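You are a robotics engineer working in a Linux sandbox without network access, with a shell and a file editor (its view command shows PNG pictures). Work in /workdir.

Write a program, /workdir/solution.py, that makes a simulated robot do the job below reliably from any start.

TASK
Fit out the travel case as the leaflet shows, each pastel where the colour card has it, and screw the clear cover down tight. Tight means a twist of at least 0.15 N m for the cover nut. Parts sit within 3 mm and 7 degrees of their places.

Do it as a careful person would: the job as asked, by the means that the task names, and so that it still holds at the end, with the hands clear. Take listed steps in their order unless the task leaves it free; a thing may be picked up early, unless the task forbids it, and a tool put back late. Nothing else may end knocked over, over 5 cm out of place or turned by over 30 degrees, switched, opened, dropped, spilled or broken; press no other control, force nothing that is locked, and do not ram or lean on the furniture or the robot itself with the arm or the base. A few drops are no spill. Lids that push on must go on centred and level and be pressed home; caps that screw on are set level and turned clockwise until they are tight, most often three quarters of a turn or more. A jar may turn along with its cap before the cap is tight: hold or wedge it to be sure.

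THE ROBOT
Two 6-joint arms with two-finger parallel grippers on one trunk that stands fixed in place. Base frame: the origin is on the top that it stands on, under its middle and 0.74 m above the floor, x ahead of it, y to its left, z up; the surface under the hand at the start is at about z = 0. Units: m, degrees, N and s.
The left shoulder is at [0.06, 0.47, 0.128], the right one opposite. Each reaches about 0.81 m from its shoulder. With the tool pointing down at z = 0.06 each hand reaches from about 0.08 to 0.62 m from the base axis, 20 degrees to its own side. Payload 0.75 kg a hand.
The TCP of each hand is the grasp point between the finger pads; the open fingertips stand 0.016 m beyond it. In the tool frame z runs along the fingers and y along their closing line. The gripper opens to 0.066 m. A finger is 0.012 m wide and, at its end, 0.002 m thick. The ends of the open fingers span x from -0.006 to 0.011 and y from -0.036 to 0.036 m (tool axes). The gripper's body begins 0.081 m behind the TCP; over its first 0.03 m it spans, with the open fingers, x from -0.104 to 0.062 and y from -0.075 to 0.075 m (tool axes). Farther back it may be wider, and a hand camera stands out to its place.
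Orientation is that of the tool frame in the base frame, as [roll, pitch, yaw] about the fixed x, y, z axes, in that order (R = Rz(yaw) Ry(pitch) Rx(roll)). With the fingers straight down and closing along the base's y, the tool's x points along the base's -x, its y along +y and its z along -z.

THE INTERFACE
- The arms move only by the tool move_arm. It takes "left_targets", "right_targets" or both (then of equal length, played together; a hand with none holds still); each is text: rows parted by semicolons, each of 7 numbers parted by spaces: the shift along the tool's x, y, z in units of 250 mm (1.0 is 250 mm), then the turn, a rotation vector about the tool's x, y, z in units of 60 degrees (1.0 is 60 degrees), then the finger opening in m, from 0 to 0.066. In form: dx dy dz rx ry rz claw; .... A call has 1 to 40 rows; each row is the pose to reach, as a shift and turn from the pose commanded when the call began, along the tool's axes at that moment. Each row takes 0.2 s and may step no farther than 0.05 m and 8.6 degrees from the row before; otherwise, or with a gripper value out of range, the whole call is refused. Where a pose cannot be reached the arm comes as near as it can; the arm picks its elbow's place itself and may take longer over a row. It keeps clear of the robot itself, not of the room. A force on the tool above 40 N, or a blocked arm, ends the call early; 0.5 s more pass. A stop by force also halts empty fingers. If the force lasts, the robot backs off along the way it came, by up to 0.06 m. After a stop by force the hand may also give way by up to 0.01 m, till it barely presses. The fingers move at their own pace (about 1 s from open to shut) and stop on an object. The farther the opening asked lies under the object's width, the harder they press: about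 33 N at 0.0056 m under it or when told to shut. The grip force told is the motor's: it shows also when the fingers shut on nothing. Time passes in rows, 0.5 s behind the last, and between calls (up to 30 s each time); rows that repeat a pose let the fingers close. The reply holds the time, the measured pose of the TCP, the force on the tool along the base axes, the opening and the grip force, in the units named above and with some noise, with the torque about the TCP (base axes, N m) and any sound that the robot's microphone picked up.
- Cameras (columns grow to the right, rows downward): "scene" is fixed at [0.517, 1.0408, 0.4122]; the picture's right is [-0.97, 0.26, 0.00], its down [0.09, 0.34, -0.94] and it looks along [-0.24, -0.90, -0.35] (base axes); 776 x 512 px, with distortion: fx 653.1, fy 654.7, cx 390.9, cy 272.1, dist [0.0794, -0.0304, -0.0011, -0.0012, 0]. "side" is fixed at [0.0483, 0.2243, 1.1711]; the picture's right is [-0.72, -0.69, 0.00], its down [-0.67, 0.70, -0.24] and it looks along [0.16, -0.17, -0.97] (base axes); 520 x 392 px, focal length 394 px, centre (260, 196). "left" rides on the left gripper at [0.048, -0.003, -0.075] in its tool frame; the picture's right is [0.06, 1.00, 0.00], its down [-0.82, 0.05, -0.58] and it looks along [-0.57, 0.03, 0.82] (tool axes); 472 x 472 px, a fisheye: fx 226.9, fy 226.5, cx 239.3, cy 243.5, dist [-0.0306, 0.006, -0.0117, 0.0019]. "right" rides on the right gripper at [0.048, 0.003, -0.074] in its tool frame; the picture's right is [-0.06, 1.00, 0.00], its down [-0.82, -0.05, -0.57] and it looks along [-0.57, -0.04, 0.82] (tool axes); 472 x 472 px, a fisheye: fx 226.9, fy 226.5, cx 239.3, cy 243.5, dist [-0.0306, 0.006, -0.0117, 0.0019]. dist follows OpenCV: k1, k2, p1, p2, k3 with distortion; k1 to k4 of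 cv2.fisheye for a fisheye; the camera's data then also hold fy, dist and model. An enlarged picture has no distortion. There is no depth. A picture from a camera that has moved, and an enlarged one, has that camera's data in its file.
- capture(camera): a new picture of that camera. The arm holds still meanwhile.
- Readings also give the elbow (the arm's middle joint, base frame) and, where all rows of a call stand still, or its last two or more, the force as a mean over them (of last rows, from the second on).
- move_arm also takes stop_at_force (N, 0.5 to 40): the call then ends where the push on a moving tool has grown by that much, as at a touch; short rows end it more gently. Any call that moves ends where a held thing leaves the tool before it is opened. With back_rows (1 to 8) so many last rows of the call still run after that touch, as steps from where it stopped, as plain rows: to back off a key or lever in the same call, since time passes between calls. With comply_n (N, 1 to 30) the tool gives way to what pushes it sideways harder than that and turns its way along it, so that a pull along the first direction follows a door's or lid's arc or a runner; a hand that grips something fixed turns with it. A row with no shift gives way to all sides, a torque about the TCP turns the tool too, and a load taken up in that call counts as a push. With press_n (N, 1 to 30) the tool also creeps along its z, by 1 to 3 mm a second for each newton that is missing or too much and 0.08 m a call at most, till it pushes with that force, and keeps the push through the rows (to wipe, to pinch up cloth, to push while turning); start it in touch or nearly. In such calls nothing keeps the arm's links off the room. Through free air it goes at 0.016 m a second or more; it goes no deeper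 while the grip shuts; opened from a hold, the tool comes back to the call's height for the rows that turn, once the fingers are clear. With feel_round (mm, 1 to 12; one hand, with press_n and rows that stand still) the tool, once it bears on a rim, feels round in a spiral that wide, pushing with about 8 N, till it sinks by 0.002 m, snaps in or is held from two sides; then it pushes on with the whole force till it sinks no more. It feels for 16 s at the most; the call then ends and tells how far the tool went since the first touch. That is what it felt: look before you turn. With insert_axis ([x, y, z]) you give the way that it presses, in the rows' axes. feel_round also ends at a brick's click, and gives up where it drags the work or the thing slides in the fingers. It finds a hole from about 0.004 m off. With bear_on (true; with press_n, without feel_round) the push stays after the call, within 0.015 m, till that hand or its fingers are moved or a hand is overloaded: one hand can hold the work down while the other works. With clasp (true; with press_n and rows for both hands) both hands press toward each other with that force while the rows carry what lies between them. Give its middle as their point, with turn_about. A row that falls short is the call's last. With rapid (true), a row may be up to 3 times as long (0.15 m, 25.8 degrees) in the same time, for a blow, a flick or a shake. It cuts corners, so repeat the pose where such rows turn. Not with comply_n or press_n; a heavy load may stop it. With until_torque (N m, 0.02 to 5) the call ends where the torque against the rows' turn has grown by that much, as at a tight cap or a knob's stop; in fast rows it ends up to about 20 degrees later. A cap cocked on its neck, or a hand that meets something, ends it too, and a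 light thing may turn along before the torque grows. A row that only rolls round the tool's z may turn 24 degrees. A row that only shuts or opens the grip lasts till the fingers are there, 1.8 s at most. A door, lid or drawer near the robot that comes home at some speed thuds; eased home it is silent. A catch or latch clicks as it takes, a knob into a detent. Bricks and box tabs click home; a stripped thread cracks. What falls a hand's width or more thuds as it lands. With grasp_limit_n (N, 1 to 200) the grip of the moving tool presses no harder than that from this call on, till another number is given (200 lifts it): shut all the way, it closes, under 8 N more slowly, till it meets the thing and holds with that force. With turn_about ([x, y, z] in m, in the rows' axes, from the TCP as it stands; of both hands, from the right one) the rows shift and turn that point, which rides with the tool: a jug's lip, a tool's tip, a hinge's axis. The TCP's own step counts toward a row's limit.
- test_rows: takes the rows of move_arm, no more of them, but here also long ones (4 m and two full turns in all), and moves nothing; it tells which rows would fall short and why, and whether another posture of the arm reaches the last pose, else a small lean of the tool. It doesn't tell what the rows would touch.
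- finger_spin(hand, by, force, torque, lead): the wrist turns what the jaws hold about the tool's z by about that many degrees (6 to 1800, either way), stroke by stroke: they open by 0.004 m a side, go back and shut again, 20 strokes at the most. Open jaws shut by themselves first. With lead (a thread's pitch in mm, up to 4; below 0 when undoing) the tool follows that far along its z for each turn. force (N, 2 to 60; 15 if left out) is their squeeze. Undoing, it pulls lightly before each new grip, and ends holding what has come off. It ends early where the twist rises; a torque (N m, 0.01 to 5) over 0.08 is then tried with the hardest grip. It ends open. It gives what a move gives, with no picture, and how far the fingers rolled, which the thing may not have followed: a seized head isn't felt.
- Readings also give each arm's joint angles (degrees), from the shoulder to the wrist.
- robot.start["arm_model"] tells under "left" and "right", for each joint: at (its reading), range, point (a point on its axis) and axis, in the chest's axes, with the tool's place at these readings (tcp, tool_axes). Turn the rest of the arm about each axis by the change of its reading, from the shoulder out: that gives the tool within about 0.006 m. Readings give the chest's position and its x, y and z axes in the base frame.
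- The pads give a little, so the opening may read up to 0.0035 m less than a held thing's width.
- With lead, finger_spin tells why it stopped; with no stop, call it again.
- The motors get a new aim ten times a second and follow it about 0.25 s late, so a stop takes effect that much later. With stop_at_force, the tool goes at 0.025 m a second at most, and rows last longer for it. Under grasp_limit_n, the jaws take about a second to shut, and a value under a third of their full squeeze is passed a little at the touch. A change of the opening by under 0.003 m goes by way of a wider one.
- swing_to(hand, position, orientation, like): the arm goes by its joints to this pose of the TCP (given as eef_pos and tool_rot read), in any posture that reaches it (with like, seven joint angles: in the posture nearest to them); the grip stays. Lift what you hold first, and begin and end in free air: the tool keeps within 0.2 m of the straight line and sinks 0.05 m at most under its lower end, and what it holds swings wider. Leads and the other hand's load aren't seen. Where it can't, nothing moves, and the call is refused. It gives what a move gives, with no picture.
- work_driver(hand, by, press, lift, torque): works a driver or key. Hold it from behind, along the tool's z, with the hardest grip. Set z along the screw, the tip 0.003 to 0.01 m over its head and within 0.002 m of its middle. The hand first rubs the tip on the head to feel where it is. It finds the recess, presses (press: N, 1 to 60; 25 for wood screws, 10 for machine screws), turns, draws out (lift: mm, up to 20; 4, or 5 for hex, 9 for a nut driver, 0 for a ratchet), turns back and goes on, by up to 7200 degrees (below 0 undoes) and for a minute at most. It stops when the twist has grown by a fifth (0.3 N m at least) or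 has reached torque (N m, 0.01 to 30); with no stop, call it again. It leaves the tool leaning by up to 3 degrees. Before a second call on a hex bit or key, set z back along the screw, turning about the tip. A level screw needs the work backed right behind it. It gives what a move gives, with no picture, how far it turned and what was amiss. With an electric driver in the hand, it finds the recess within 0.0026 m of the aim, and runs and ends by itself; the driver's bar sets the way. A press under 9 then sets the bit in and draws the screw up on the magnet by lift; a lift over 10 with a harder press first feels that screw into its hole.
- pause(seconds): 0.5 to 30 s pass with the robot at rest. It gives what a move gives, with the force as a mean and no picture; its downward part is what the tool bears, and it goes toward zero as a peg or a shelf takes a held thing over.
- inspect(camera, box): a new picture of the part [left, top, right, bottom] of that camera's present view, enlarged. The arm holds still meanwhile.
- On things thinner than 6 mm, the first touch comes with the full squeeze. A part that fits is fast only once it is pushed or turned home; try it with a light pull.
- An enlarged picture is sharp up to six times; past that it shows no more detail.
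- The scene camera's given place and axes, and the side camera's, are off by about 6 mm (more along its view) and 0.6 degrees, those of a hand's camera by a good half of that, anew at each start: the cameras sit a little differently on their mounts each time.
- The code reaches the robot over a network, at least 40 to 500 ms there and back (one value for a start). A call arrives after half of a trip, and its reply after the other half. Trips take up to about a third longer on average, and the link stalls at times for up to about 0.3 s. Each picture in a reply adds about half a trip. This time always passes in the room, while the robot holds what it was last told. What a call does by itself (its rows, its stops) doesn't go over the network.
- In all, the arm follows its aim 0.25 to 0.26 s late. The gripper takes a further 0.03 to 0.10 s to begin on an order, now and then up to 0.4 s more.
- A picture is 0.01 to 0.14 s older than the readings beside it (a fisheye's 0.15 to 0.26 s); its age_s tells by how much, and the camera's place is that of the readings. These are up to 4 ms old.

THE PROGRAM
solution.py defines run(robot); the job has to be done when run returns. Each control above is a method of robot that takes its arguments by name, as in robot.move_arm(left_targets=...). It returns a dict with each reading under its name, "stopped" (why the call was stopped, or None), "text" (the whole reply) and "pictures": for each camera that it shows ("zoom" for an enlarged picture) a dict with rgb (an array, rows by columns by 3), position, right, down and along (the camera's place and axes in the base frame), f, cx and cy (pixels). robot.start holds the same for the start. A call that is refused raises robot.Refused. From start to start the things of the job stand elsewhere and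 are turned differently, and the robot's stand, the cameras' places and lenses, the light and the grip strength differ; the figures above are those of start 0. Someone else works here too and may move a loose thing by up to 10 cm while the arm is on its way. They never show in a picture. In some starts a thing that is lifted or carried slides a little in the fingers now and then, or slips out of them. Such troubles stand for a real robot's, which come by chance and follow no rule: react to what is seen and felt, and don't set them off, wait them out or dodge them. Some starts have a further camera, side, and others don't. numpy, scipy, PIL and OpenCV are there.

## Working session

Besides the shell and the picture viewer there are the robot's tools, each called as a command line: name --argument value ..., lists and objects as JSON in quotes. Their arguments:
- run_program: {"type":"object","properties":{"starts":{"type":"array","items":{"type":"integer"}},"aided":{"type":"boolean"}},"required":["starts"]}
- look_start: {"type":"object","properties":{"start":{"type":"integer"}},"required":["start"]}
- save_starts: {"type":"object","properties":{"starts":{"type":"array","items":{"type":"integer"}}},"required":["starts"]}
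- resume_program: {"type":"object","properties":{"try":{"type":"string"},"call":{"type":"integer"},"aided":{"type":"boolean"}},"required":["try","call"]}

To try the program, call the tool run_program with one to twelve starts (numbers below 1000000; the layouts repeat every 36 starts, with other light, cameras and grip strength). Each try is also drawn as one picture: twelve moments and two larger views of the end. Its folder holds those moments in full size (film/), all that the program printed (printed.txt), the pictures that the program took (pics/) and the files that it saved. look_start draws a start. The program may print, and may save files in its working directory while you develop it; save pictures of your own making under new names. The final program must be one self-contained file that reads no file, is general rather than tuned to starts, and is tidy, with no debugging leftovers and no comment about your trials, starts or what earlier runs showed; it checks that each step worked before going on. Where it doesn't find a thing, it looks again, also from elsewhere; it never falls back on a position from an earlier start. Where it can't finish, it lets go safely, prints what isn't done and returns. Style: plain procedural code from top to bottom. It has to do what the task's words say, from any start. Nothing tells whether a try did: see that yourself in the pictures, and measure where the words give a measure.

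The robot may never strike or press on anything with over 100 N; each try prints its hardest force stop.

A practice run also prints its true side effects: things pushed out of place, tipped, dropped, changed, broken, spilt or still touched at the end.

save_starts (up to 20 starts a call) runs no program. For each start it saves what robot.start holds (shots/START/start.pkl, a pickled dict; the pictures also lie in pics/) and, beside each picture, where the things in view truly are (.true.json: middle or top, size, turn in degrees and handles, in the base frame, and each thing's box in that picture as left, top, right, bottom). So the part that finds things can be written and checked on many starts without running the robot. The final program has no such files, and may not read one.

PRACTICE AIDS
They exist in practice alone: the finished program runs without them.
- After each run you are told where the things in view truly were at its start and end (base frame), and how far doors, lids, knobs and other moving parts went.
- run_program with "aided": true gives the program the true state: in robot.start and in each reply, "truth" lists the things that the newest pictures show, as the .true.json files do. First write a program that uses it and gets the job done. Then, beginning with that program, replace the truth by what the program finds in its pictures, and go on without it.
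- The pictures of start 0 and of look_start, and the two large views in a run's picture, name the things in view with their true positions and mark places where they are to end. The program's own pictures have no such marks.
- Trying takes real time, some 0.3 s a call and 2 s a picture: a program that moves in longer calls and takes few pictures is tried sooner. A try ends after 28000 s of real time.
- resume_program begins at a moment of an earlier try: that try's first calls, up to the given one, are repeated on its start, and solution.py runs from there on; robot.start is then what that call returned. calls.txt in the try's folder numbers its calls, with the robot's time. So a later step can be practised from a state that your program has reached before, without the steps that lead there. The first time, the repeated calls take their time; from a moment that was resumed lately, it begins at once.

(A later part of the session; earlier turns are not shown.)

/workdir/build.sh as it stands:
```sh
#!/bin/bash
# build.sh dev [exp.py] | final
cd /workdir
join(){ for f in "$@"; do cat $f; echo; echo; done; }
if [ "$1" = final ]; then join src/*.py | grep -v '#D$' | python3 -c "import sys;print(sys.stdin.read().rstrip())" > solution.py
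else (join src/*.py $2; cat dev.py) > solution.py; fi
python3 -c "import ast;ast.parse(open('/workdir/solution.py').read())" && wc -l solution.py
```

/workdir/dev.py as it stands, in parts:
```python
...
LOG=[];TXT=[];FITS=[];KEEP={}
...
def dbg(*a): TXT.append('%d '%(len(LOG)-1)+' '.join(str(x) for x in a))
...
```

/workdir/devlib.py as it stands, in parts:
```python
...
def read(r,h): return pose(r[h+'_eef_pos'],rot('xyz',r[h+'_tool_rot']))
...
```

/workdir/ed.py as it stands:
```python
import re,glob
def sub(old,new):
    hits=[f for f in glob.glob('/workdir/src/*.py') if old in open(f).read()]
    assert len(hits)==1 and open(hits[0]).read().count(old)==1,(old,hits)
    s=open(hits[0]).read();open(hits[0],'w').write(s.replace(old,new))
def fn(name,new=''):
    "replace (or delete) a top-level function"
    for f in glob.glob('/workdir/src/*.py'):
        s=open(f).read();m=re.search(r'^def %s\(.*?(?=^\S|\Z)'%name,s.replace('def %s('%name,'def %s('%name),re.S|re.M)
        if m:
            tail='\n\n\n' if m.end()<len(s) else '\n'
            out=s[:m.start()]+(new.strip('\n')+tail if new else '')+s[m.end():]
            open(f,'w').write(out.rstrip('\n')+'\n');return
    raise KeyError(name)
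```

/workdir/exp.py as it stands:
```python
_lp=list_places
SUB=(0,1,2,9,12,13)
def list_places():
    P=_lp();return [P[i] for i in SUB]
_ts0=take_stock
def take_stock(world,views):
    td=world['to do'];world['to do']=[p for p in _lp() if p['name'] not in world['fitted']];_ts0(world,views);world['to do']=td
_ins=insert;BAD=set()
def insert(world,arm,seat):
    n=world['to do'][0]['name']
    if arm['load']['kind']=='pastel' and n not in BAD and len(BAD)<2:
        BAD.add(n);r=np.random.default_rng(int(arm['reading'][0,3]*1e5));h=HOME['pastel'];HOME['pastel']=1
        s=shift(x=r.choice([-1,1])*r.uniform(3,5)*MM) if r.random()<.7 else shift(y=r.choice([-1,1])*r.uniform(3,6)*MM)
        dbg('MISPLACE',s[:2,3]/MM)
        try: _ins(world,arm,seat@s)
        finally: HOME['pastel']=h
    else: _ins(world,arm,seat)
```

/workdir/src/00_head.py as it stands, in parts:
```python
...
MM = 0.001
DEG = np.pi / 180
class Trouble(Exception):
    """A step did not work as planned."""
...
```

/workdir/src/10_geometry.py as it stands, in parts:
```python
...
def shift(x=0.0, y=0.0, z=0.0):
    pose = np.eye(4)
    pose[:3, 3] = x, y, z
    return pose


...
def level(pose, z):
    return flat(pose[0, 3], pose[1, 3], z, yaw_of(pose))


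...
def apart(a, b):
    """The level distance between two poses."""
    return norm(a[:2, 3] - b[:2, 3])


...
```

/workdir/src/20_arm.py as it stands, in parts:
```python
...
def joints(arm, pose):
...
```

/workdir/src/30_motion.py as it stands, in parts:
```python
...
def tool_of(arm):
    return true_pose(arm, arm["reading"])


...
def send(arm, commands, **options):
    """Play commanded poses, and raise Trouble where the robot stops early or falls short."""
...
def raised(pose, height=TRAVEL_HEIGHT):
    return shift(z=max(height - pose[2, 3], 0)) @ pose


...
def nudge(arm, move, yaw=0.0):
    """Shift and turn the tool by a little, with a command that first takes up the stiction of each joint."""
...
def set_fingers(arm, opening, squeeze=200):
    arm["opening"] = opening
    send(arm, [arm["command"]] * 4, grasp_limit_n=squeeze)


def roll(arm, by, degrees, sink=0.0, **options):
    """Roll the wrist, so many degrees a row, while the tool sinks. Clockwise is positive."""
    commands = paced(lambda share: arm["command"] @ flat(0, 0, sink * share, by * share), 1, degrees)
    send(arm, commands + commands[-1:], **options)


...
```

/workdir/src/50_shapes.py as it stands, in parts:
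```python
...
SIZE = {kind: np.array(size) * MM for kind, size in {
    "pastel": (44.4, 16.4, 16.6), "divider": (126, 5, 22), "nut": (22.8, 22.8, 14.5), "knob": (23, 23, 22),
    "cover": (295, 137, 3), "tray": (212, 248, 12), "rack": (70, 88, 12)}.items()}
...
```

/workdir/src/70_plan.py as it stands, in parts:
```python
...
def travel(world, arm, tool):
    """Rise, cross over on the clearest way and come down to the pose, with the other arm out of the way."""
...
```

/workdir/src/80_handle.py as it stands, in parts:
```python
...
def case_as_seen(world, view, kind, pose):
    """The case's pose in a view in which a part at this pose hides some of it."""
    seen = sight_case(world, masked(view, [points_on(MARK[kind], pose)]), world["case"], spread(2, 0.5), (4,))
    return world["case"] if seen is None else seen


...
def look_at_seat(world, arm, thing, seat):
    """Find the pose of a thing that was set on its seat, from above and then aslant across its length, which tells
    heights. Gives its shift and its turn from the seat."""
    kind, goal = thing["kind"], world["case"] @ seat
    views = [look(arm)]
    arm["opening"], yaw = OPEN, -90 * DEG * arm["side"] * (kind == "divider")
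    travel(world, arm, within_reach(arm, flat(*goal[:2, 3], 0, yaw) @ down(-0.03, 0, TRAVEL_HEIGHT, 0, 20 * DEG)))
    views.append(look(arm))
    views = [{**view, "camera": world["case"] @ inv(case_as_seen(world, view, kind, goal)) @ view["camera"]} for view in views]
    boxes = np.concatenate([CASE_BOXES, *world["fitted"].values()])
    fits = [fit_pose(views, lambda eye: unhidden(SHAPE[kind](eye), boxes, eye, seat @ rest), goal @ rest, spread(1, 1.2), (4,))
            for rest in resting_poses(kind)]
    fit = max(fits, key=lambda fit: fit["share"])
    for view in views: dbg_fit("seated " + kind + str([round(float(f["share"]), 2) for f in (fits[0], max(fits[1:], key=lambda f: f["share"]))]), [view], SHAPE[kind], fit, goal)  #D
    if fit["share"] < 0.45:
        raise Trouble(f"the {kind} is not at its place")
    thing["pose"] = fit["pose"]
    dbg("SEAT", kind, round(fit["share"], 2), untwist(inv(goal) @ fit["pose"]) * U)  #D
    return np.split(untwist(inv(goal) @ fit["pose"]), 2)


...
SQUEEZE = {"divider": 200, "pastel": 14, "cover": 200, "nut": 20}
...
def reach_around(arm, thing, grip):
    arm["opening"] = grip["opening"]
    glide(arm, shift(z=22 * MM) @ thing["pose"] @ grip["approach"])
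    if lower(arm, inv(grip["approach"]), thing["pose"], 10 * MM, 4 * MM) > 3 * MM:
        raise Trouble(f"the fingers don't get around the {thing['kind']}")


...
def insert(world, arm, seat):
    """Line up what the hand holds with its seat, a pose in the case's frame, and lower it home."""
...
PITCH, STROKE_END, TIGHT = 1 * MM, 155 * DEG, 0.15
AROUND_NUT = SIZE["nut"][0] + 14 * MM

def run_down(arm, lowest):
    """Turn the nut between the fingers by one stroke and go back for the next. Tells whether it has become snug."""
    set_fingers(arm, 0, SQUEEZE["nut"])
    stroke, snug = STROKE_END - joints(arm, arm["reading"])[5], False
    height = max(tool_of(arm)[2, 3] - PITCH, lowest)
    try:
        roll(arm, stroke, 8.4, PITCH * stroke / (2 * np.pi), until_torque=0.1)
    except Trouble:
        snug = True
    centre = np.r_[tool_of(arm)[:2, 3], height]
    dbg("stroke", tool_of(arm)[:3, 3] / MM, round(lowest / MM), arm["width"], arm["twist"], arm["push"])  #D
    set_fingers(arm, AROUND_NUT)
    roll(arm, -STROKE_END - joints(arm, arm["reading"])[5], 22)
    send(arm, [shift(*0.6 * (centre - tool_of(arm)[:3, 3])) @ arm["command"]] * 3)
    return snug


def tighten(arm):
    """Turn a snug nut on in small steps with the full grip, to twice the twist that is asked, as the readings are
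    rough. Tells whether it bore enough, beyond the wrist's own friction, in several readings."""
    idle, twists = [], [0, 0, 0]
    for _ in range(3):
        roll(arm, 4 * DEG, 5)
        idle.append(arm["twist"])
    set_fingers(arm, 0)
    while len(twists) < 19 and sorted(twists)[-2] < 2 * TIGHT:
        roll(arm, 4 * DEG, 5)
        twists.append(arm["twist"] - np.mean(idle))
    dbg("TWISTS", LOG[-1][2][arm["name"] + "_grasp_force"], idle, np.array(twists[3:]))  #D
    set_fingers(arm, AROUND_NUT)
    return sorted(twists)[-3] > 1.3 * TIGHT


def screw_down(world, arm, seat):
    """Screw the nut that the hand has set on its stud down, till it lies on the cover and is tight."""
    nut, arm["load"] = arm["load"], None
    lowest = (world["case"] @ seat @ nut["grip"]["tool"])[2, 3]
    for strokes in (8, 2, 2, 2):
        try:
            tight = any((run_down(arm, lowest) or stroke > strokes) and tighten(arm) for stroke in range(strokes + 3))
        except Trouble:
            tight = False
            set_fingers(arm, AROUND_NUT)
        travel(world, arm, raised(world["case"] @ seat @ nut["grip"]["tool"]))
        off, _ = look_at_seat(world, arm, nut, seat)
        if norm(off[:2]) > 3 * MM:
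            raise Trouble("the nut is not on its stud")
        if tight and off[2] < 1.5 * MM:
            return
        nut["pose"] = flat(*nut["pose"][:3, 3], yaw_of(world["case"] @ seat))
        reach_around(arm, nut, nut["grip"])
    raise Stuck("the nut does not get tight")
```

```bash
cd /workdir && cat src/40_vision.py src/50_shapes.py
```

```text
# ---------------------------------------------------------------- fitting known shapes to pictures
# A view is a picture with its lens, its camera pose and, as "free", each pixel's distance from what hides the scene.
# Edges are rows of a point and its direction. Boxes are rows of x, x, y, y, z, z and a number for the material.

def project(view, points):
    """The pixels of points in the base frame."""
    x, y, z = np.moveaxis(apply(inv(view["camera"]), points), -1, 0)
    if view.get("model") == "fisheye":
        radius = np.hypot(x, y) + 1e-12
        angle = np.minimum(np.arctan2(radius, z), 1.45)
        scale = angle * np.polyval([*view["dist"][::-1], 1], angle ** 2) / radius
    else:
        scale = 1 / np.maximum(z, 1e-3)
    return np.stack([view["f"] * x * scale + view["cx"], view.get("fy", view["f"]) * y * scale + view["cy"]], -1) - 0.5


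def sample(image, pixels, method=cv2.INTER_LINEAR):
    grid = np.float32(pixels).reshape(len(pixels), -1, 2)
    return cv2.remap(image, grid, None, method).reshape(pixels.shape[:-1] + image.shape[2:])


def masked(view, bodies):
    """The view without what lies behind these convex bodies, each given by points on its edges."""
    free = np.uint8(view["free"] > 0)
    for points in bodies:
        pixels = project(view, points)
        cv2.fillConvexPoly(free, cv2.convexHull(np.int32(np.clip(pixels, -2e4, 2e4).round())), 0)
    return {**view, "free": cv2.distanceTransform(free, cv2.DIST_L2, 3)}


def line_edges(start, end, count):
    along = np.subtract(end, start)
    points = start + along * ((np.arange(count) + 0.5) / count)[:, None]
    return np.c_[points, np.tile(along / norm(along), (count, 1))]


def ring_edges(radius, z, count):
    angle = np.arange(count) * 2 * np.pi / count
    return np.c_[radius * np.cos(angle), radius * np.sin(angle), z + 0 * angle, -np.sin(angle), np.cos(angle), 0 * angle]


def box_edges(boxes, step, least=1):
    """The ridges of a body built of boxes, and the seams between its materials, lifted just off the surface."""
    low, high, material = boxes[:, 0:6:2], boxes[:, 1:6:2], boxes[:, 6]
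    found = []
    for box, axis, first, second in itertools.product(boxes[material > 0], range(3), (0, 1), (0, 1)):
        start, end = (box[np.roll([side, first, second], axis) + [0, 2, 4]] for side in (0, 1))
        edges = line_edges(start, end, max(least, round(norm(end - start) / step)))
        around = np.roll([[0, 1, 1], [0, 1, -1], [0, -1, -1], [0, -1, 1]], axis, 1) * 1e-6
        probes = edges[:, None, None, :3] + around[:, None]
        inside = ((probes > low) & (probes < high)).all(3)
        solid = inside.any(2)
        kinds = np.ma.array(material[inside.argmax(2)], mask=~solid)
        keep = (solid.sum(1) == 1) | (solid.sum(1) < 4) & np.ma.filled(kinds.min(1) != kinds.max(1), False)
        edges[:, :3] += ~solid @ around
        found.append(edges[keep])
    return np.concatenate(found)


def unhidden(edges, boxes, eye, pose=np.eye(4)):
    """The edges that no box hides from the eye. The pose is that of their frame in the boxes' frame."""
    points = apply(pose, edges[:, None, :3])
    ray = apply(pose, eye) - points + 1e-12
    near, far = (boxes[:, 0:6:2] - points) / ray, (boxes[:, 1:6:2] - points) / ray
    enter, leave = np.minimum(near, far).max(2), np.maximum(near, far).min(2)
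    return edges[~((enter < leave) & (leave > 0) & (enter < 1)).any(1)]


def eye_in(view, pose):
    return (inv(pose) @ view["camera"])[:3, 3]


def edge_profiles(view, edges, pose, reach):
    """For each edge point in sight, the colour gradient across the edge at every half pixel within reach, and
    how far the edge moves across itself as the pose changes."""
    pixels = project(view, apply(pose, edges[:, :3]))
    seen = sample(view["free"], pixels) > 2.5 if len(edges) else np.zeros(0, bool)
    if seen.sum() < 6:
        return np.zeros((0, 4 * reach + 1, 3)), np.zeros((0, 6))
    points, along, pixels = edges[seen, :3], edges[seen, 3:], pixels[seen]
    moved = (project(view, apply(pose, points[:, None] + 1e-5 * np.eye(3))) - pixels[:, None]) / 1e-5
    tangent = np.einsum("nk,nkj->nj", along, moved)
    tangent /= norm(tangent, axis=1)[:, None] + 1e-9
    normal = tangent[:, ::-1] * [-1, 1]
    by_shift = np.einsum("nkj,nj->nk", moved, normal)
    across = pixels[:, None] + normal[:, None] * np.arange(-reach - 0.5, reach + 0.6, 0.5)[:, None]
    colours = sum(sample(view["image"], across + side * tangent[:, None], cv2.INTER_CUBIC) for side in (-1.2, 0, 1.2)) / 3
    gradient = (colours[:, 2:] - colours[:, :-2]) * (sample(view["free"], across)[:, 1:-1, None] > 1.5)
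    return gradient, np.c_[by_shift, np.cross(points, by_shift)]


def search_pose(views, shape, pose, doubt, reach):
    """The pose, within about the doubt, that lays most edges of the shape on edges of the pictures."""
    profiles = [edge_profiles(view, shape(eye_in(view, pose)), pose, reach) for view in views]
    gradient, jacobian = (np.concatenate(part) for part in zip(*profiles))
    if not len(gradient):
        return pose
    skip = len(gradient) // 500 + 1
    strength, jacobian = norm(gradient[::skip], axis=2), jacobian[::skip] * doubt * 2
    strength = np.sqrt(strength + 4)
    strength -= strength.mean(1)[:, None]
    random = np.random.default_rng(0)
    stiffness = jacobian.T @ jacobian / len(jacobian)
    best = np.zeros((1, 6))
    for width in np.geomspace(1.5 * reach, 1, 6):
        scatter = inv(np.eye(6) + stiffness / width ** 2 * 3)
        tries = np.r_[best, best[random.integers(len(best), size=1200)] + random.multivariate_normal(np.zeros(6), scatter, 1200)]
        smooth = np.pad(ndimage.gaussian_filter1d(strength, width / 3, axis=1, mode="constant"), ((0, 0), (1, 1)))
        index = np.clip(np.rint(tries @ jacobian.T).astype(int) + 2 * reach + 1, 0, 4 * reach + 2)
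        score = smooth[np.arange(len(smooth)), index].mean(1) - 0.01 * (tries ** 2).sum(1)
        best = tries[np.argsort(-score)[:40]]
    return pose @ twist(best[0] * doubt)


def fit_pose(views, shape, expected, doubt, searches=(), reaches=(3, 2, 2)):
    """Fit a shape, a function from the eye's place to the edges seen from there. Gives the pose, its covariance, the
    number of edge points in sight and the share of them that the pictures confirm."""
    pose = expected
    for reach in searches:
        pose = search_pose(views, shape, pose, doubt, reach)
    shapes = [shape(eye_in(view, pose)) for view in views]
    for reach in reaches:
        profiles = [edge_profiles(view, edges, pose, reach) for view, edges in zip(views, shapes)]
        gradient, jacobian = (np.concatenate(part) for part in zip(*profiles))
        strength = norm(gradient, axis=2)
        before, here, after = strength[:, :-2], strength[:, 1:-1], strength[:, 2:]
        places = np.arange(-reach + 0.5, reach, 0.5)
        peaks = here * (here > before) * (here >= after)
        pick = np.arange(len(peaks)), (peaks * np.exp(-(places / reach) ** 2)).argmax(1)
        offset = (places + 0.25 * (before - after) / np.minimum(before - 2 * here + after, -1e-6))[pick]
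        trust = np.clip((peaks[pick] - 1.5) / 8, 0, 1)
        offset = np.where(trust > 0, offset, reach)
        strayed, step = untwist(inv(expected) @ pose), np.zeros(6)
        for _ in range(6):
            weight = trust / (1 + ((offset - jacobian @ step) / (reach / 4)) ** 2)
            covariance = inv(jacobian.T @ (jacobian * weight[:, None]) + np.diag(doubt ** -2))
            step = covariance @ (jacobian.T @ (weight * offset) - strayed / doubt ** 2)
        pose = pose @ twist(step)
    confirmed = (abs(offset - jacobian @ step) < 0.7) * np.minimum(4 * trust, 1)
    return {"pose": pose, "covariance": covariance, "count": len(offset), "share": confirmed.sum() / max(len(offset), 1)}
# ---------------------------------------------------------------- the shapes of the things, each about its foot's middle

BAY_Y = np.array([99.15, 33.05, -33.05, -99.15]) * MM
ROW_X = np.array([-34, 0, 34]) * MM
SLOT_Y = np.array([66.15, 0, -66.15]) * MM
STUD_Y = np.array([138.5, -138.5]) * MM
SLOT_FLOOR, POCKET_FLOOR, FOAM_TOP, CASE_TOP, STUD_TOP = np.array([7, 10, 16, 30, 47]) * MM

TRAY_FLOOR, RACK_FLOOR = 4 * MM, 4 * MM
SIZE = {kind: np.array(size) * MM for kind, size in {
    "pastel": (44.4, 16.4, 16.6), "divider": (126, 5, 22), "nut": (22.8, 22.8, 14.5), "knob": (23, 23, 22),
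    "cover": (295, 137, 3), "tray": (212, 248, 12), "rack": (70, 88, 12)}.items()}


def boxes_mm(*rows):
    return np.array([[*sorted(row[0:2]), *sorted(row[2:4]), *row[4:]] for row in rows], float) * np.r_[[MM] * 6, 1]


def build_case():
    table, wood, foam, cradle = range(4)
    rows = [(-999, 999, -999, 999, -10, 0, table), (-68.5, 68.5, -147.5, 147.5, 0, 7, wood),
            (69.8, 81.6, -148.8, 148.8, 0, 10, cradle)]
    walls = (129.5, 69.25, 63.05, 3.1, -3.1, -63.05, -69.25, -129.5)
    ribs = (-59.5, -43.7, -24.3, -9.7, 9.7, 24.3, 43.7, 59.5)
    for side in (1, -1):
        rows += [(-68.5, 68.5, 129.5 * side, 147.5 * side, 7, 30, wood), (63.6 * side, 68.5 * side, -129.5, 129.5, 7, 30, wood),
                 (-81.6, 81.6, 148.8 * side, 160.8 * side, 0, 10, cradle), (-81.6, -69.8, 119 * side, 148.8 * side, 0, 10, cradle)]
        rows += [(59.5 * side, 63.6 * side, *walls[k:k + 2], 7, 30, wood) for k in (0, 2, 4, 6)]
    for y, left, right in zip(BAY_Y / MM, walls[::2], walls[1::2]):
        rows += [(-59.5, 59.5, left, y + 23.7, 7, 16, foam), (-59.5, 59.5, y - 23.7, right, 7, 16, foam),
                 (-59.5, 59.5, y - 23.7, y + 23.7, 7, 10, foam)]
        rows += [(*ribs[k:k + 2], y - 23.7, y + 23.7, 10, 16, foam) for k in (0, 2, 4, 6)]
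    return boxes_mm(*rows)


CASE_BOXES = build_case()
CASE_EDGES = box_edges(CASE_BOXES, 4 * MM)
CASE_FITTINGS = boxes_mm((-105, -68.6, -62, 62, 0, 22, 0), (-3, 3, 135.5, 141.5, 30.1, 47, 0), (-3, 3, -141.5, -135.5, 30.1, 47, 0))
TRAY_BOXES = boxes_mm((-103.5, 103.5, -121.5, 121.5, 0, 4, 1), *[
    row for side in (1, -1) for row in ((103.5 * side, 106 * side, -124, 124, 0, 12, 1), (-103.5, 103.5, 121.5 * side, 124 * side, 0, 12, 1))])
ROBOT_BOXES = boxes_mm((-55, 55, -55, 55, 0, 80, 1), (-200, 30, -30, 30, 0, 900, 1),
                       *[(-150, 160, y - 100, y + 100, 0, 12, 1) for y in (470, -470)],
                       *[(-150, 60 + x, y - width, y + width, 33, 170, 1) for y in (470, -470) for x, width in ring_edges(114, 0, 24)[1:6, :2]])
HAND_BODIES = [box_edges(boxes_mm(box), 25 * MM)[:, :3] for box in (
    (-35, 35, -76, 76, -130, -78, 1), (-118, -35, -28, 28, -135, -80, 1), (35, 66, -25, 25, -120, -62, 1), (-35, 35, -35, 35, -235, -130, 1))]


def finger_points(opening, side, *points):
    return (np.array(points) * MM + [0, opening / 2, 0]) * [1, side, 1]


def finger_edges(opening):
    """The outline of both fingers as the hand camera sees it, in the tool's frame."""
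    lines = (((9.37, 0.23, 14.6), (15.4, 13.4, -15.4), 30), ((8, 0, 15.8), (0, 0, 15.8), 8),
             ((-1.75, 0.08, 14.6), (-16.8, 4.26, -27.4), 40))
    return np.concatenate([line_edges(*finger_points(opening, side, start, end), count)[1:]
                           for side in (1, -1) for start, end, count in lines])


def finger_bodies(opening):
    """Convex pieces that cover the fingers in the hand camera's picture, in the tool's frame."""
    pieces = (((9.4, 0, 16), (-2, 0, 16), (-29, 6, -63), (17, 16, -21), (-29, 40, -63)),
              ((18, 9, -26), (18, 120, -26), (-30, 120, -90), (-30, 6, -90)))
    return [finger_points(opening, side, *piece) for side in (1, -1) for piece in pieces]


def hand_bodies(opening):
    """Convex pieces of the hand and its wedge-shaped fingers, as points on their outside in the tool's frame."""
    wedge = [(3.8 + edge * min(5.6 + 0.4 * back, 28), outer * (1.3 + 0.46 * back), 16 - back)
             for back in (0, 3, 7, 13, 22, 36, 60) for edge in (-1, -0.3, 0.3, 1) for outer in (0, 1)]
    return HAND_BODIES + [finger_points(opening, side, *wedge) for side in (1, -1)]


def case_shape(world):
    """The case's edges, less those behind the parts that are already in it."""
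    boxes = np.concatenate([CASE_BOXES, CASE_FITTINGS, *world["fitted"].values()])
    return lambda eye: unhidden(CASE_EDGES, boxes, eye)


def solid(kind):
    length, width, height = SIZE[kind] / MM
    return boxes_mm((-length / 2, length / 2, -width / 2, width / 2, 0, height, 1))


def points_on(kind, pose):
    """Points along the edges of the box around a thing."""
    return apply(pose, box_edges(solid(kind), SIZE[kind][0] / 14)[:, :3])


def block_shape(kind):
    edges = box_edges(solid(kind), 2.5 * MM, 7)
    return lambda eye: unhidden(edges, solid(kind), eye)


def nut_shape(eye):
    radius, foot, top = SIZE["nut"][0] / 2, 4.5 * MM, SIZE["nut"][2]
    low = ring_edges(radius, foot, 40)
    parts = [ring_edges(radius, top, 40), ring_edges(3.3 * MM, top, 14), low[low[:, :2] @ eye[:2] > radius ** 2]]
    if norm(eye[:2]) > 2 * radius:
        for angle in np.arctan2(eye[1], eye[0]) + np.arccos(radius / norm(eye[:2])) * np.array([1, -1]):
            parts.append(line_edges(*apply(turn("z", angle), [[radius, 0, foot], [radius, 0, top]]), 4))
    return np.concatenate(parts)


def knob_shape(eye):
    """The clear cover hardly shows, but its twelve-sided knob tells its whole pose."""
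    low, high = (ring_edges(SIZE["knob"][0] / 2, z, 12)[:, :3] for z in (9 * MM, SIZE["knob"][2]))
    middles = (low + np.roll(low, 1, 0))[:, :2] / 2
    facing = ((eye[:2] - middles) * middles).sum(1) > 0
    lines = [(high[k - 1], high[k]) for k in range(12)] + [(low[k - 1], low[k]) for k in range(12) if facing[k]]
    lines += [(low[k - 1], high[k - 1]) for k in range(12) if facing[k] != facing[k - 1]]
    return np.concatenate([line_edges(*line, 6) for line in lines])


SHAPE = {"pastel": block_shape("pastel"), "divider": block_shape("divider"), "cover": knob_shape, "nut": nut_shape}
MARK = {"pastel": "pastel", "divider": "divider", "cover": "knob", "nut": "nut"}
```

```bash
cd /workdir && for r in 023 024 025 026; do ls -d runs/${r}_start* | wc -l; grep -H "DROPPED" runs/${r}_start*/dbg.txt | tr -s ' ' | cut -c6-150; grep -H "slipped" runs/${r}_start*/dbg.txt | cut -c6-100; done; for s in runs/026_start*; do echo $s $(grep TWISTS $s/dbg.txt | head -1 | cut -d' ' -f3); done; du -sh runs; df -h . | tail -1
```

```text
12
023_start11/dbg.txt:650 DROPPED the pastel slipped out of the fingers [513.24 51.06 61.8 ] [513.87 51.36 0.2 ] 0.0205
023_start11/dbg.txt:751 DROPPED the cover slipped out of the fingers [311.5 529.67 19.55] [292.11 504.69 0.45] 0.0
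023_start13/dbg.txt:719 DROPPED the nut slipped out of the fingers [152.68 237.27 64.04] [150.84 239.04 -0.72] 0.0
023_start4/dbg.txt:297 DROPPED the pastel slipped out of the fingers [ 585.18 -259.24 59.84] [ 586.1 -258.34 -2. ] 0.0205
023_start7/dbg.txt:416 DROPPED the pastel slipped out of the fingers [548.19 -68.89 60.5 ] [548.94 -68.29 -0.91] 0.0197
023_start11/dbg.txt:650 DROPPED the pastel slipped out of the fingers [513.24  51.06  61.8 ] [5
023_start11/dbg.txt:751 DROPPED the cover slipped out of the fingers [311.5  529.67  19.55] [29
023_start13/dbg.txt:719 DROPPED the nut slipped out of the fingers [152.68 237.27  64.04] [150.
023_start4/dbg.txt:297 DROPPED the pastel slipped out of the fingers [ 585.18 -259.24   59.84] 
023_start7/dbg.txt:416 DROPPED the pastel slipped out of the fingers [548.19 -68.89  60.5 ] [54
12
024_start24/dbg.txt:923 DROPPED [105.23 222.32 55.91] [104.42 224.51 -0.23] 0.0
024_start24/dbg.txt:923 TROUBLE the nut slipped out of the fingers
10
025_start4/dbg.txt:222 DROPPED [303.6 109.51 62.9 ] [303.69 109.06 13.8 ] 0.0
025_start4/dbg.txt:222 TROUBLE the pastel slipped out of the fingers
12
026_start22/dbg.txt:330 DROPPED [113.96 -26.3 66.62] [115.01 -25.04 -0.36] 0.0
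026_start22/dbg.txt:330 TROUBLE the pastel slipped out of the fingers
runs/026_start11 33.5
runs/026_start19 33.2
runs/026_start20 21.4
runs/026_start21 27.8
runs/026_start22 30.2
runs/026_start23 22.7
runs/026_start25 25.1
runs/026_start29 33.2
runs/026_start30 23.1
runs/026_start33 33.2
runs/026_start35 32.9
runs/026_start9 31.8
14G	runs
/dev/vda        252G   18G   64G  22% /
```

```bash
cd /workdir && for s in 20 21 22 25 33; do echo == $s; grep "TWISTS" runs/026_start$s/dbg.txt | tr -s ' ' | cut -c1-170 | head -5; done
```

```text
== 20
730 TWISTS 21.4 [0.05, 0.1, 0.04] [-0. 0.04 0.04 0.05 -0. 0.01 0.01 0.03 0.02 0.07 0.03 -0. 0.01 0.04 0.02 0.04]
756 TWISTS 20.5 [0.09, 0.06, 0.07] [0.1 0.03 0.13 0.11 0.14 0.2 0.23 0.26 0.19 0.08 0.1 0.08 0.14 0.2 0.2 0.2 ]
789 TWISTS 21.1 [0.04, 0.04, 0.07] [0.22 0.17 0.1 0.12 0.07 0.16 0.24 0.34 0.3 ]
828 TWISTS 20.7 [0.08, 0.07, 0.04] [ 0.26 0.28 0.21 0.09 0.07 0.15 0.16 -0.04 0.04 0.01 0.1 0.16 0.07 0.13 0.08 0.04]
868 TWISTS 21.0 [0.06, 0.06, 0.04] [0.24 0.19 0.16 0.15 0.15 0.06 0.13 0.2 0.27 0.22 0.19 0.2 0.17 0.15 0.16 0.29]
== 21
749 TWISTS 27.8 [0.05, 0.03, 0.04] [0.06 0.19 0.23 0.14 0.27 0.28 0.26 0.21 0.08 0.11 0.2 0.21 0.23 0.36 0.36]
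863 TWISTS 28.1 [0.09, 0.07, 0.08] [0.16 0.14 0.21 0.22 0.23 0.2 0. 0.2 0.1 0.14 0.03 0.29 0.37 0.35]
902 TWISTS 28.1 [0.05, 0.09, 0.04] [0.2 0.18 0.06 0.03 0.05 0.21 0.26 0.25 0.07 0.12 0.14 0.24 0.06 0.13 0.2 0.2 ]
942 TWISTS 27.9 [0.08, 0.07, 0.05] [ 0.18 0.13 0.05 0.02 0.11 0.19 0.26 0.25 0.16 0.11 0.05 -0.01 0.17 0.31 0.21 0.16]
== 22
781 TWISTS 30.2 [0.02, 0.08, 0.07] [0.12 0.08 0.15 0.09 0.21 0.21 0.33 0.33]
814 TWISTS 30.3 [0.02, 0.02, 0.11] [0.29 0.22 0.17 0.2 0.15 0. 0.21 0.36 0.32]
908 TWISTS 29.6 [0.11, 0.08, 0.07] [0.14 0.09 0.07 0.05 0.11 0.21 0.2 0.26 0.32 0.26 0.18 0.02 0.07 0.17 0.16 0.14]
== 25
764 TWISTS 25.1 [0.0, 0.02, 0.06] [0.14 0.12 0.11 0.08 0.11 0.22 0.26 0.29 0.27 0.26 0.28 0.19 0.16 0.23 0.2 0.17]
855 TWISTS 24.7 [0.03, 0.05, 0.05] [0.16 0.18 0.26 0.28 0.34 0.28 0.27 0.15 0.13 0.2 0.21 0.24 0.37]
== 33
843 TWISTS 33.2 [0.05, 0.08, 0.05] [0.07 0.14 0.24 0.21 0.36 0.35]
940 TWISTS 32.9 [0.05, 0.09, 0.13] [0.12 0.16 0.2 0.24 0.29 0.27 0.23 0.25 0.15 0.19 0.17 0.2 0.26 0.39 0.45]
```

```bash
cd /workdir && cat > /tmp/e.py <<'EOF'
import sys; sys.path.insert(0,'/workdir')
from ed import *
fn('run_down','''
def open_around(arm, home, back=0.0):
    """Open the fingers, bring them over the nut again if they have wandered off it, and roll the wrist back so far."""
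    centre = home[:3, 3] + np.clip((tool_of(arm) - home)[:3, 3], [-2 * MM, -2 * MM, 0], [2 * MM, 2 * MM, 6 * MM])
    set_fingers(arm, AROUND_NUT)
    for _ in range(3):
        if apart(tool_of(arm), home) > 3 * MM:
            nudge(arm, np.r_[(home - tool_of(arm))[:2, 3], 0])
    roll(arm, -back, 22)
    send(arm, [shift(*0.6 * (centre - tool_of(arm)[:3, 3])) @ arm["command"]] * 3)


def run_down(arm, home):
    """Turn the nut between the fingers by one stroke and go back for the next. Tells whether it seems snug."""
    set_fingers(arm, 0, SQUEEZE["nut"])
    if arm["width"] < SIZE["nut"][0] - 5 * MM:
        raise Trouble("the fingers missed the nut")
    stroke, snug = STROKE_END - joints(arm, arm["reading"])[5], False
    try:
        roll(arm, stroke, 8.4, PITCH * stroke / (2 * np.pi), until_torque=0.1)
    except Trouble:
        snug = True
    dbg("stroke", (tool_of(arm) - home)[:3, 3] / MM, arm["width"], arm["twist"], arm["push"])  #D
    open_around(arm, home, STROKE_END + joints(arm, arm["reading"])[5])
    return snug
''')
fn('tighten','''
def tighten(arm, home):
    """Turn a snug nut on in small steps with the full grip, well past the twist that is asked, as the readings are
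    rough. Gives the twist, beyond the wrist's own friction, that it bore in three readings."""
    idle, twists = [], [0, 0]
    for _ in range(4):
        for _ in range(2):
            roll(arm, 4 * DEG, 5)
            idle.append(arm["twist"])
        set_fingers(arm, 0)
        start = tool_of(arm)
        for _ in range(10):
            roll(arm, 4 * DEG, 5)
            twists.append(arm["twist"])
            borne = sorted(twists)[-3] - np.mean(idle)
            if borne > 1.8 * TIGHT or apart(tool_of(arm), start) > 2.5 * MM:
                break
        dbg("TWISTS", LOG[-1][2][arm["name"] + "_grasp_force"], round(borne, 2), (tool_of(arm) - home)[:3, 3] / MM, round(np.mean(idle), 2), np.array(twists[-10:]) - np.mean(idle))  #D
        open_around(arm, home)
        if not 0.6 * TIGHT < borne < 1.8 * TIGHT:
            break
    return borne
''')
fn('screw_down','''
def screw_down(world, arm, seat):
    """Screw down the nut that the hand has set on its stud. Tells whether it was felt tight and seen to lie on the cover."""
    nut, arm["load"] = arm["load"], None
    home = world["case"] @ seat @ nut["grip"]["tool"]
    for attempt in range(3):
        if attempt:
            reach_around(arm, {"pose": world["case"] @ seat}, nut["grip"])
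        try:
            tight = any((run_down(arm, home) or stroke > 8) and tighten(arm, home) > 1.3 * TIGHT for stroke in range(12))
        except Trouble:
            tight = False
            set_fingers(arm, AROUND_NUT)
        travel(world, arm, raised(home))
        off, _ = look_at_seat(world, arm, nut, seat)
        if norm(off[:2]) > 4 * MM:
            raise Trouble("the nut is not on its stud")
        if tight and off[2] < 3.2 * MM:
            return True
    return False
''')
sub('''    views = [{**view, "camera": world["case"] @ inv(case_as_seen(world, view, kind, goal)) @ view["camera"]} for view in views]
''','''    if kind != "nut":
        views = [{**view, "camera": world["case"] @ inv(case_as_seen(world, view, kind, goal)) @ view["camera"]} for view in views]
''')
sub('''    heights. Gives its shift and its turn from the seat."""''','''    heights. The case's edges place the camera while no cover lies on them. Gives the shift and the turn from the seat."""''')
sub('''        screw_down(world, arm, seat)
    else:''','''        if not screw_down(world, arm, seat):
            print(f"Not done for certain: {place['name']} is on its stud, but may not be tight.")
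    else:''')
EOF
python3 /tmp/e.py; python3 - <<'EOF'
import re,glob,numpy as np,pickle
# how far the stroke ends lay from the nominal stud in run 026
import sys
sys.path.insert(0,'/workdir')
for d in sorted(glob.glob('/workdir/runs/026_start*')):
    F,K=pickle.load(open(d+'/fits.pkl','rb'))
    case=K['stock'][0][0]['case'];del F,K
    P=[np.array(m.split(),float) for m in re.findall(r'stroke \[([^\]]*)\]',open(d+'/dbg.txt').read())]
    P=np.array(P);out=[]
    for y in (.1385,-.1385):
        s=(case@[0,y,0,1])[:2]*1e3;Q=P[abs(P[:,1]-s[1])<50][1:7]
        if len(Q): out.append(np.round(np.median(Q[:,:2]-s,0),1))
    print(d[-8:],*out)
EOF
```

```text
Traceback (most recent call last):
  File "<stdin>", line 6, in <module>
AttributeError: Can't get attribute 'Refused' on <module '__main__' from '<stdin>'>
```

```bash
cd /workdir && python3 - <<'EOF'
import re,glob,numpy as np,pickle
class Refused(Exception): pass
for d in sorted(glob.glob('/workdir/runs/026_start*/')):
    F,K=pickle.load(open(d+'/fits.pkl','rb'))
    case=K['stock'][0][0]['case'];del F,K
    P=[np.array(m.split(),float) for m in re.findall(r'stroke \[([^\]]*)\]',open(d+'/dbg.txt').read())]
    P=np.array(P);out=[]
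    for y in (.1385,-.1385):
        s=(case@[0,y,0,1])[:2]*1e3;Q=P[abs(P[:,1]-s[1])<50][1:7]
        if len(Q): out.append(np.round(np.median(Q[:,:2]-s,0),1))
    print(d[-8:],*out)
EOF
```

```text
start11/ [ 1.5 -0.1] [-0.8  0.4]
start19/ [-2.1  0.9]
start20/ [-1.3 -0.2] [-1.2 -2.2]
start21/ [-2.2  0.4] [-0.8 -0.8]
start22/ [-1.  -0.1] [-1.3  1.3]
start23/ [0.1 0.6] [ 0.6 -1.8]
start25/ [-1.7 -0.7] [-0.8  0.6]
start29/ [ 1.2 -0.3] [-1.2 -1.1]
start30/ [-1.2 -0.2] [-0.7 -0.6]
start33/ [-3.1  1.6] [-0.6 -1.4]
start35/ [-0.   0.7] [0.2 0. ]
_start9/ [ 1.2 -0.7]
```

```bash
cd /workdir && cat > /tmp/e.py <<'EOF'
import sys; sys.path.insert(0,'/workdir')
from ed import *
fn('open_around','''
def open_around(arm, centre, back=0.0):
    """Open the fingers, bring them to the nut's centre again if they have wandered, and roll the wrist back so far."""
    set_fingers(arm, AROUND_NUT)
    for _ in range(3):
        if apart(tool_of(arm), centre) > 2 * MM:
            nudge(arm, np.r_[(centre - tool_of(arm))[:2, 3], 0])
    roll(arm, -back, 22)
    send(arm, [shift(*0.6 * (centre - tool_of(arm))[:3, 3]) @ arm["command"]] * 3)
''')
fn('run_down','''
def run_down(arm, lowest):
    """Turn the nut between the fingers by one stroke and go back for the next. Tells whether it seems snug."""
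    set_fingers(arm, 0, SQUEEZE["nut"])
    if arm["width"] < SIZE["nut"][0] - 3 * MM:
        raise Trouble("the fingers missed the nut")
    start, stroke, snug = tool_of(arm), STROKE_END - joints(arm, arm["reading"])[5], False
    try:
        roll(arm, stroke, 8.4, PITCH * stroke / (2 * np.pi), until_torque=0.1)
    except Trouble:
        snug = True
    dbg("stroke", start[:3, 3] / MM, (tool_of(arm) - start)[:3, 3] / MM, arm["width"], arm["twist"], arm["push"])  #D
    centre = level(start if snug else tool_of(arm), max(start[2, 3] - PITCH, lowest))
    open_around(arm, centre, STROKE_END + joints(arm, arm["reading"])[5])
    return snug
''')
fn('tighten','''
def tighten(arm):
    """Turn a snug nut on in small steps with the full grip, well past the twist that is asked, as the readings are
    rough. Gives the twist, beyond the wrist's own friction, that it bore in three readings."""
    centre, idle, twists = tool_of(arm), [], [0, 0]
    for _ in range(4):
        for _ in range(2):
            roll(arm, 4 * DEG, 5)
            idle.append(arm["twist"])
        set_fingers(arm, 0)
        start = tool_of(arm)
        for _ in range(10):
            roll(arm, 4 * DEG, 5)
            twists.append(arm["twist"])
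            borne = sorted(twists)[-3] - np.mean(idle)
            if borne > 1.8 * TIGHT or apart(tool_of(arm), start) > 2.5 * MM:
                break
        dbg("TWISTS", LOG[-1][2][arm["name"] + "_grasp_force"], round(borne, 2), (tool_of(arm) - centre)[:3, 3] / MM, round(np.mean(idle), 2), np.array(twists[-10:]) - np.mean(idle))  #D
        open_around(arm, centre)
        if not 0.6 * TIGHT < borne < 1.8 * TIGHT:
            break
    return borne
''')
sub('(run_down(arm, home) or stroke > 8) and tighten(arm, home)','(run_down(arm, home[2, 3]) or stroke > 8) and tighten(arm)')
sub('reach_around(arm, {"pose": world["case"] @ seat}, nut["grip"])','reach_around(arm, {**nut, "pose": level(world["case"] @ seat, nut["pose"][2, 3])}, nut["grip"])')
EOF
python3 /tmp/e.py; sed -i 's/^SUB=.*/SUB=(15,16,17)/' exp.py; ./build.sh dev exp.py
```

```text
1561 solution.py
```

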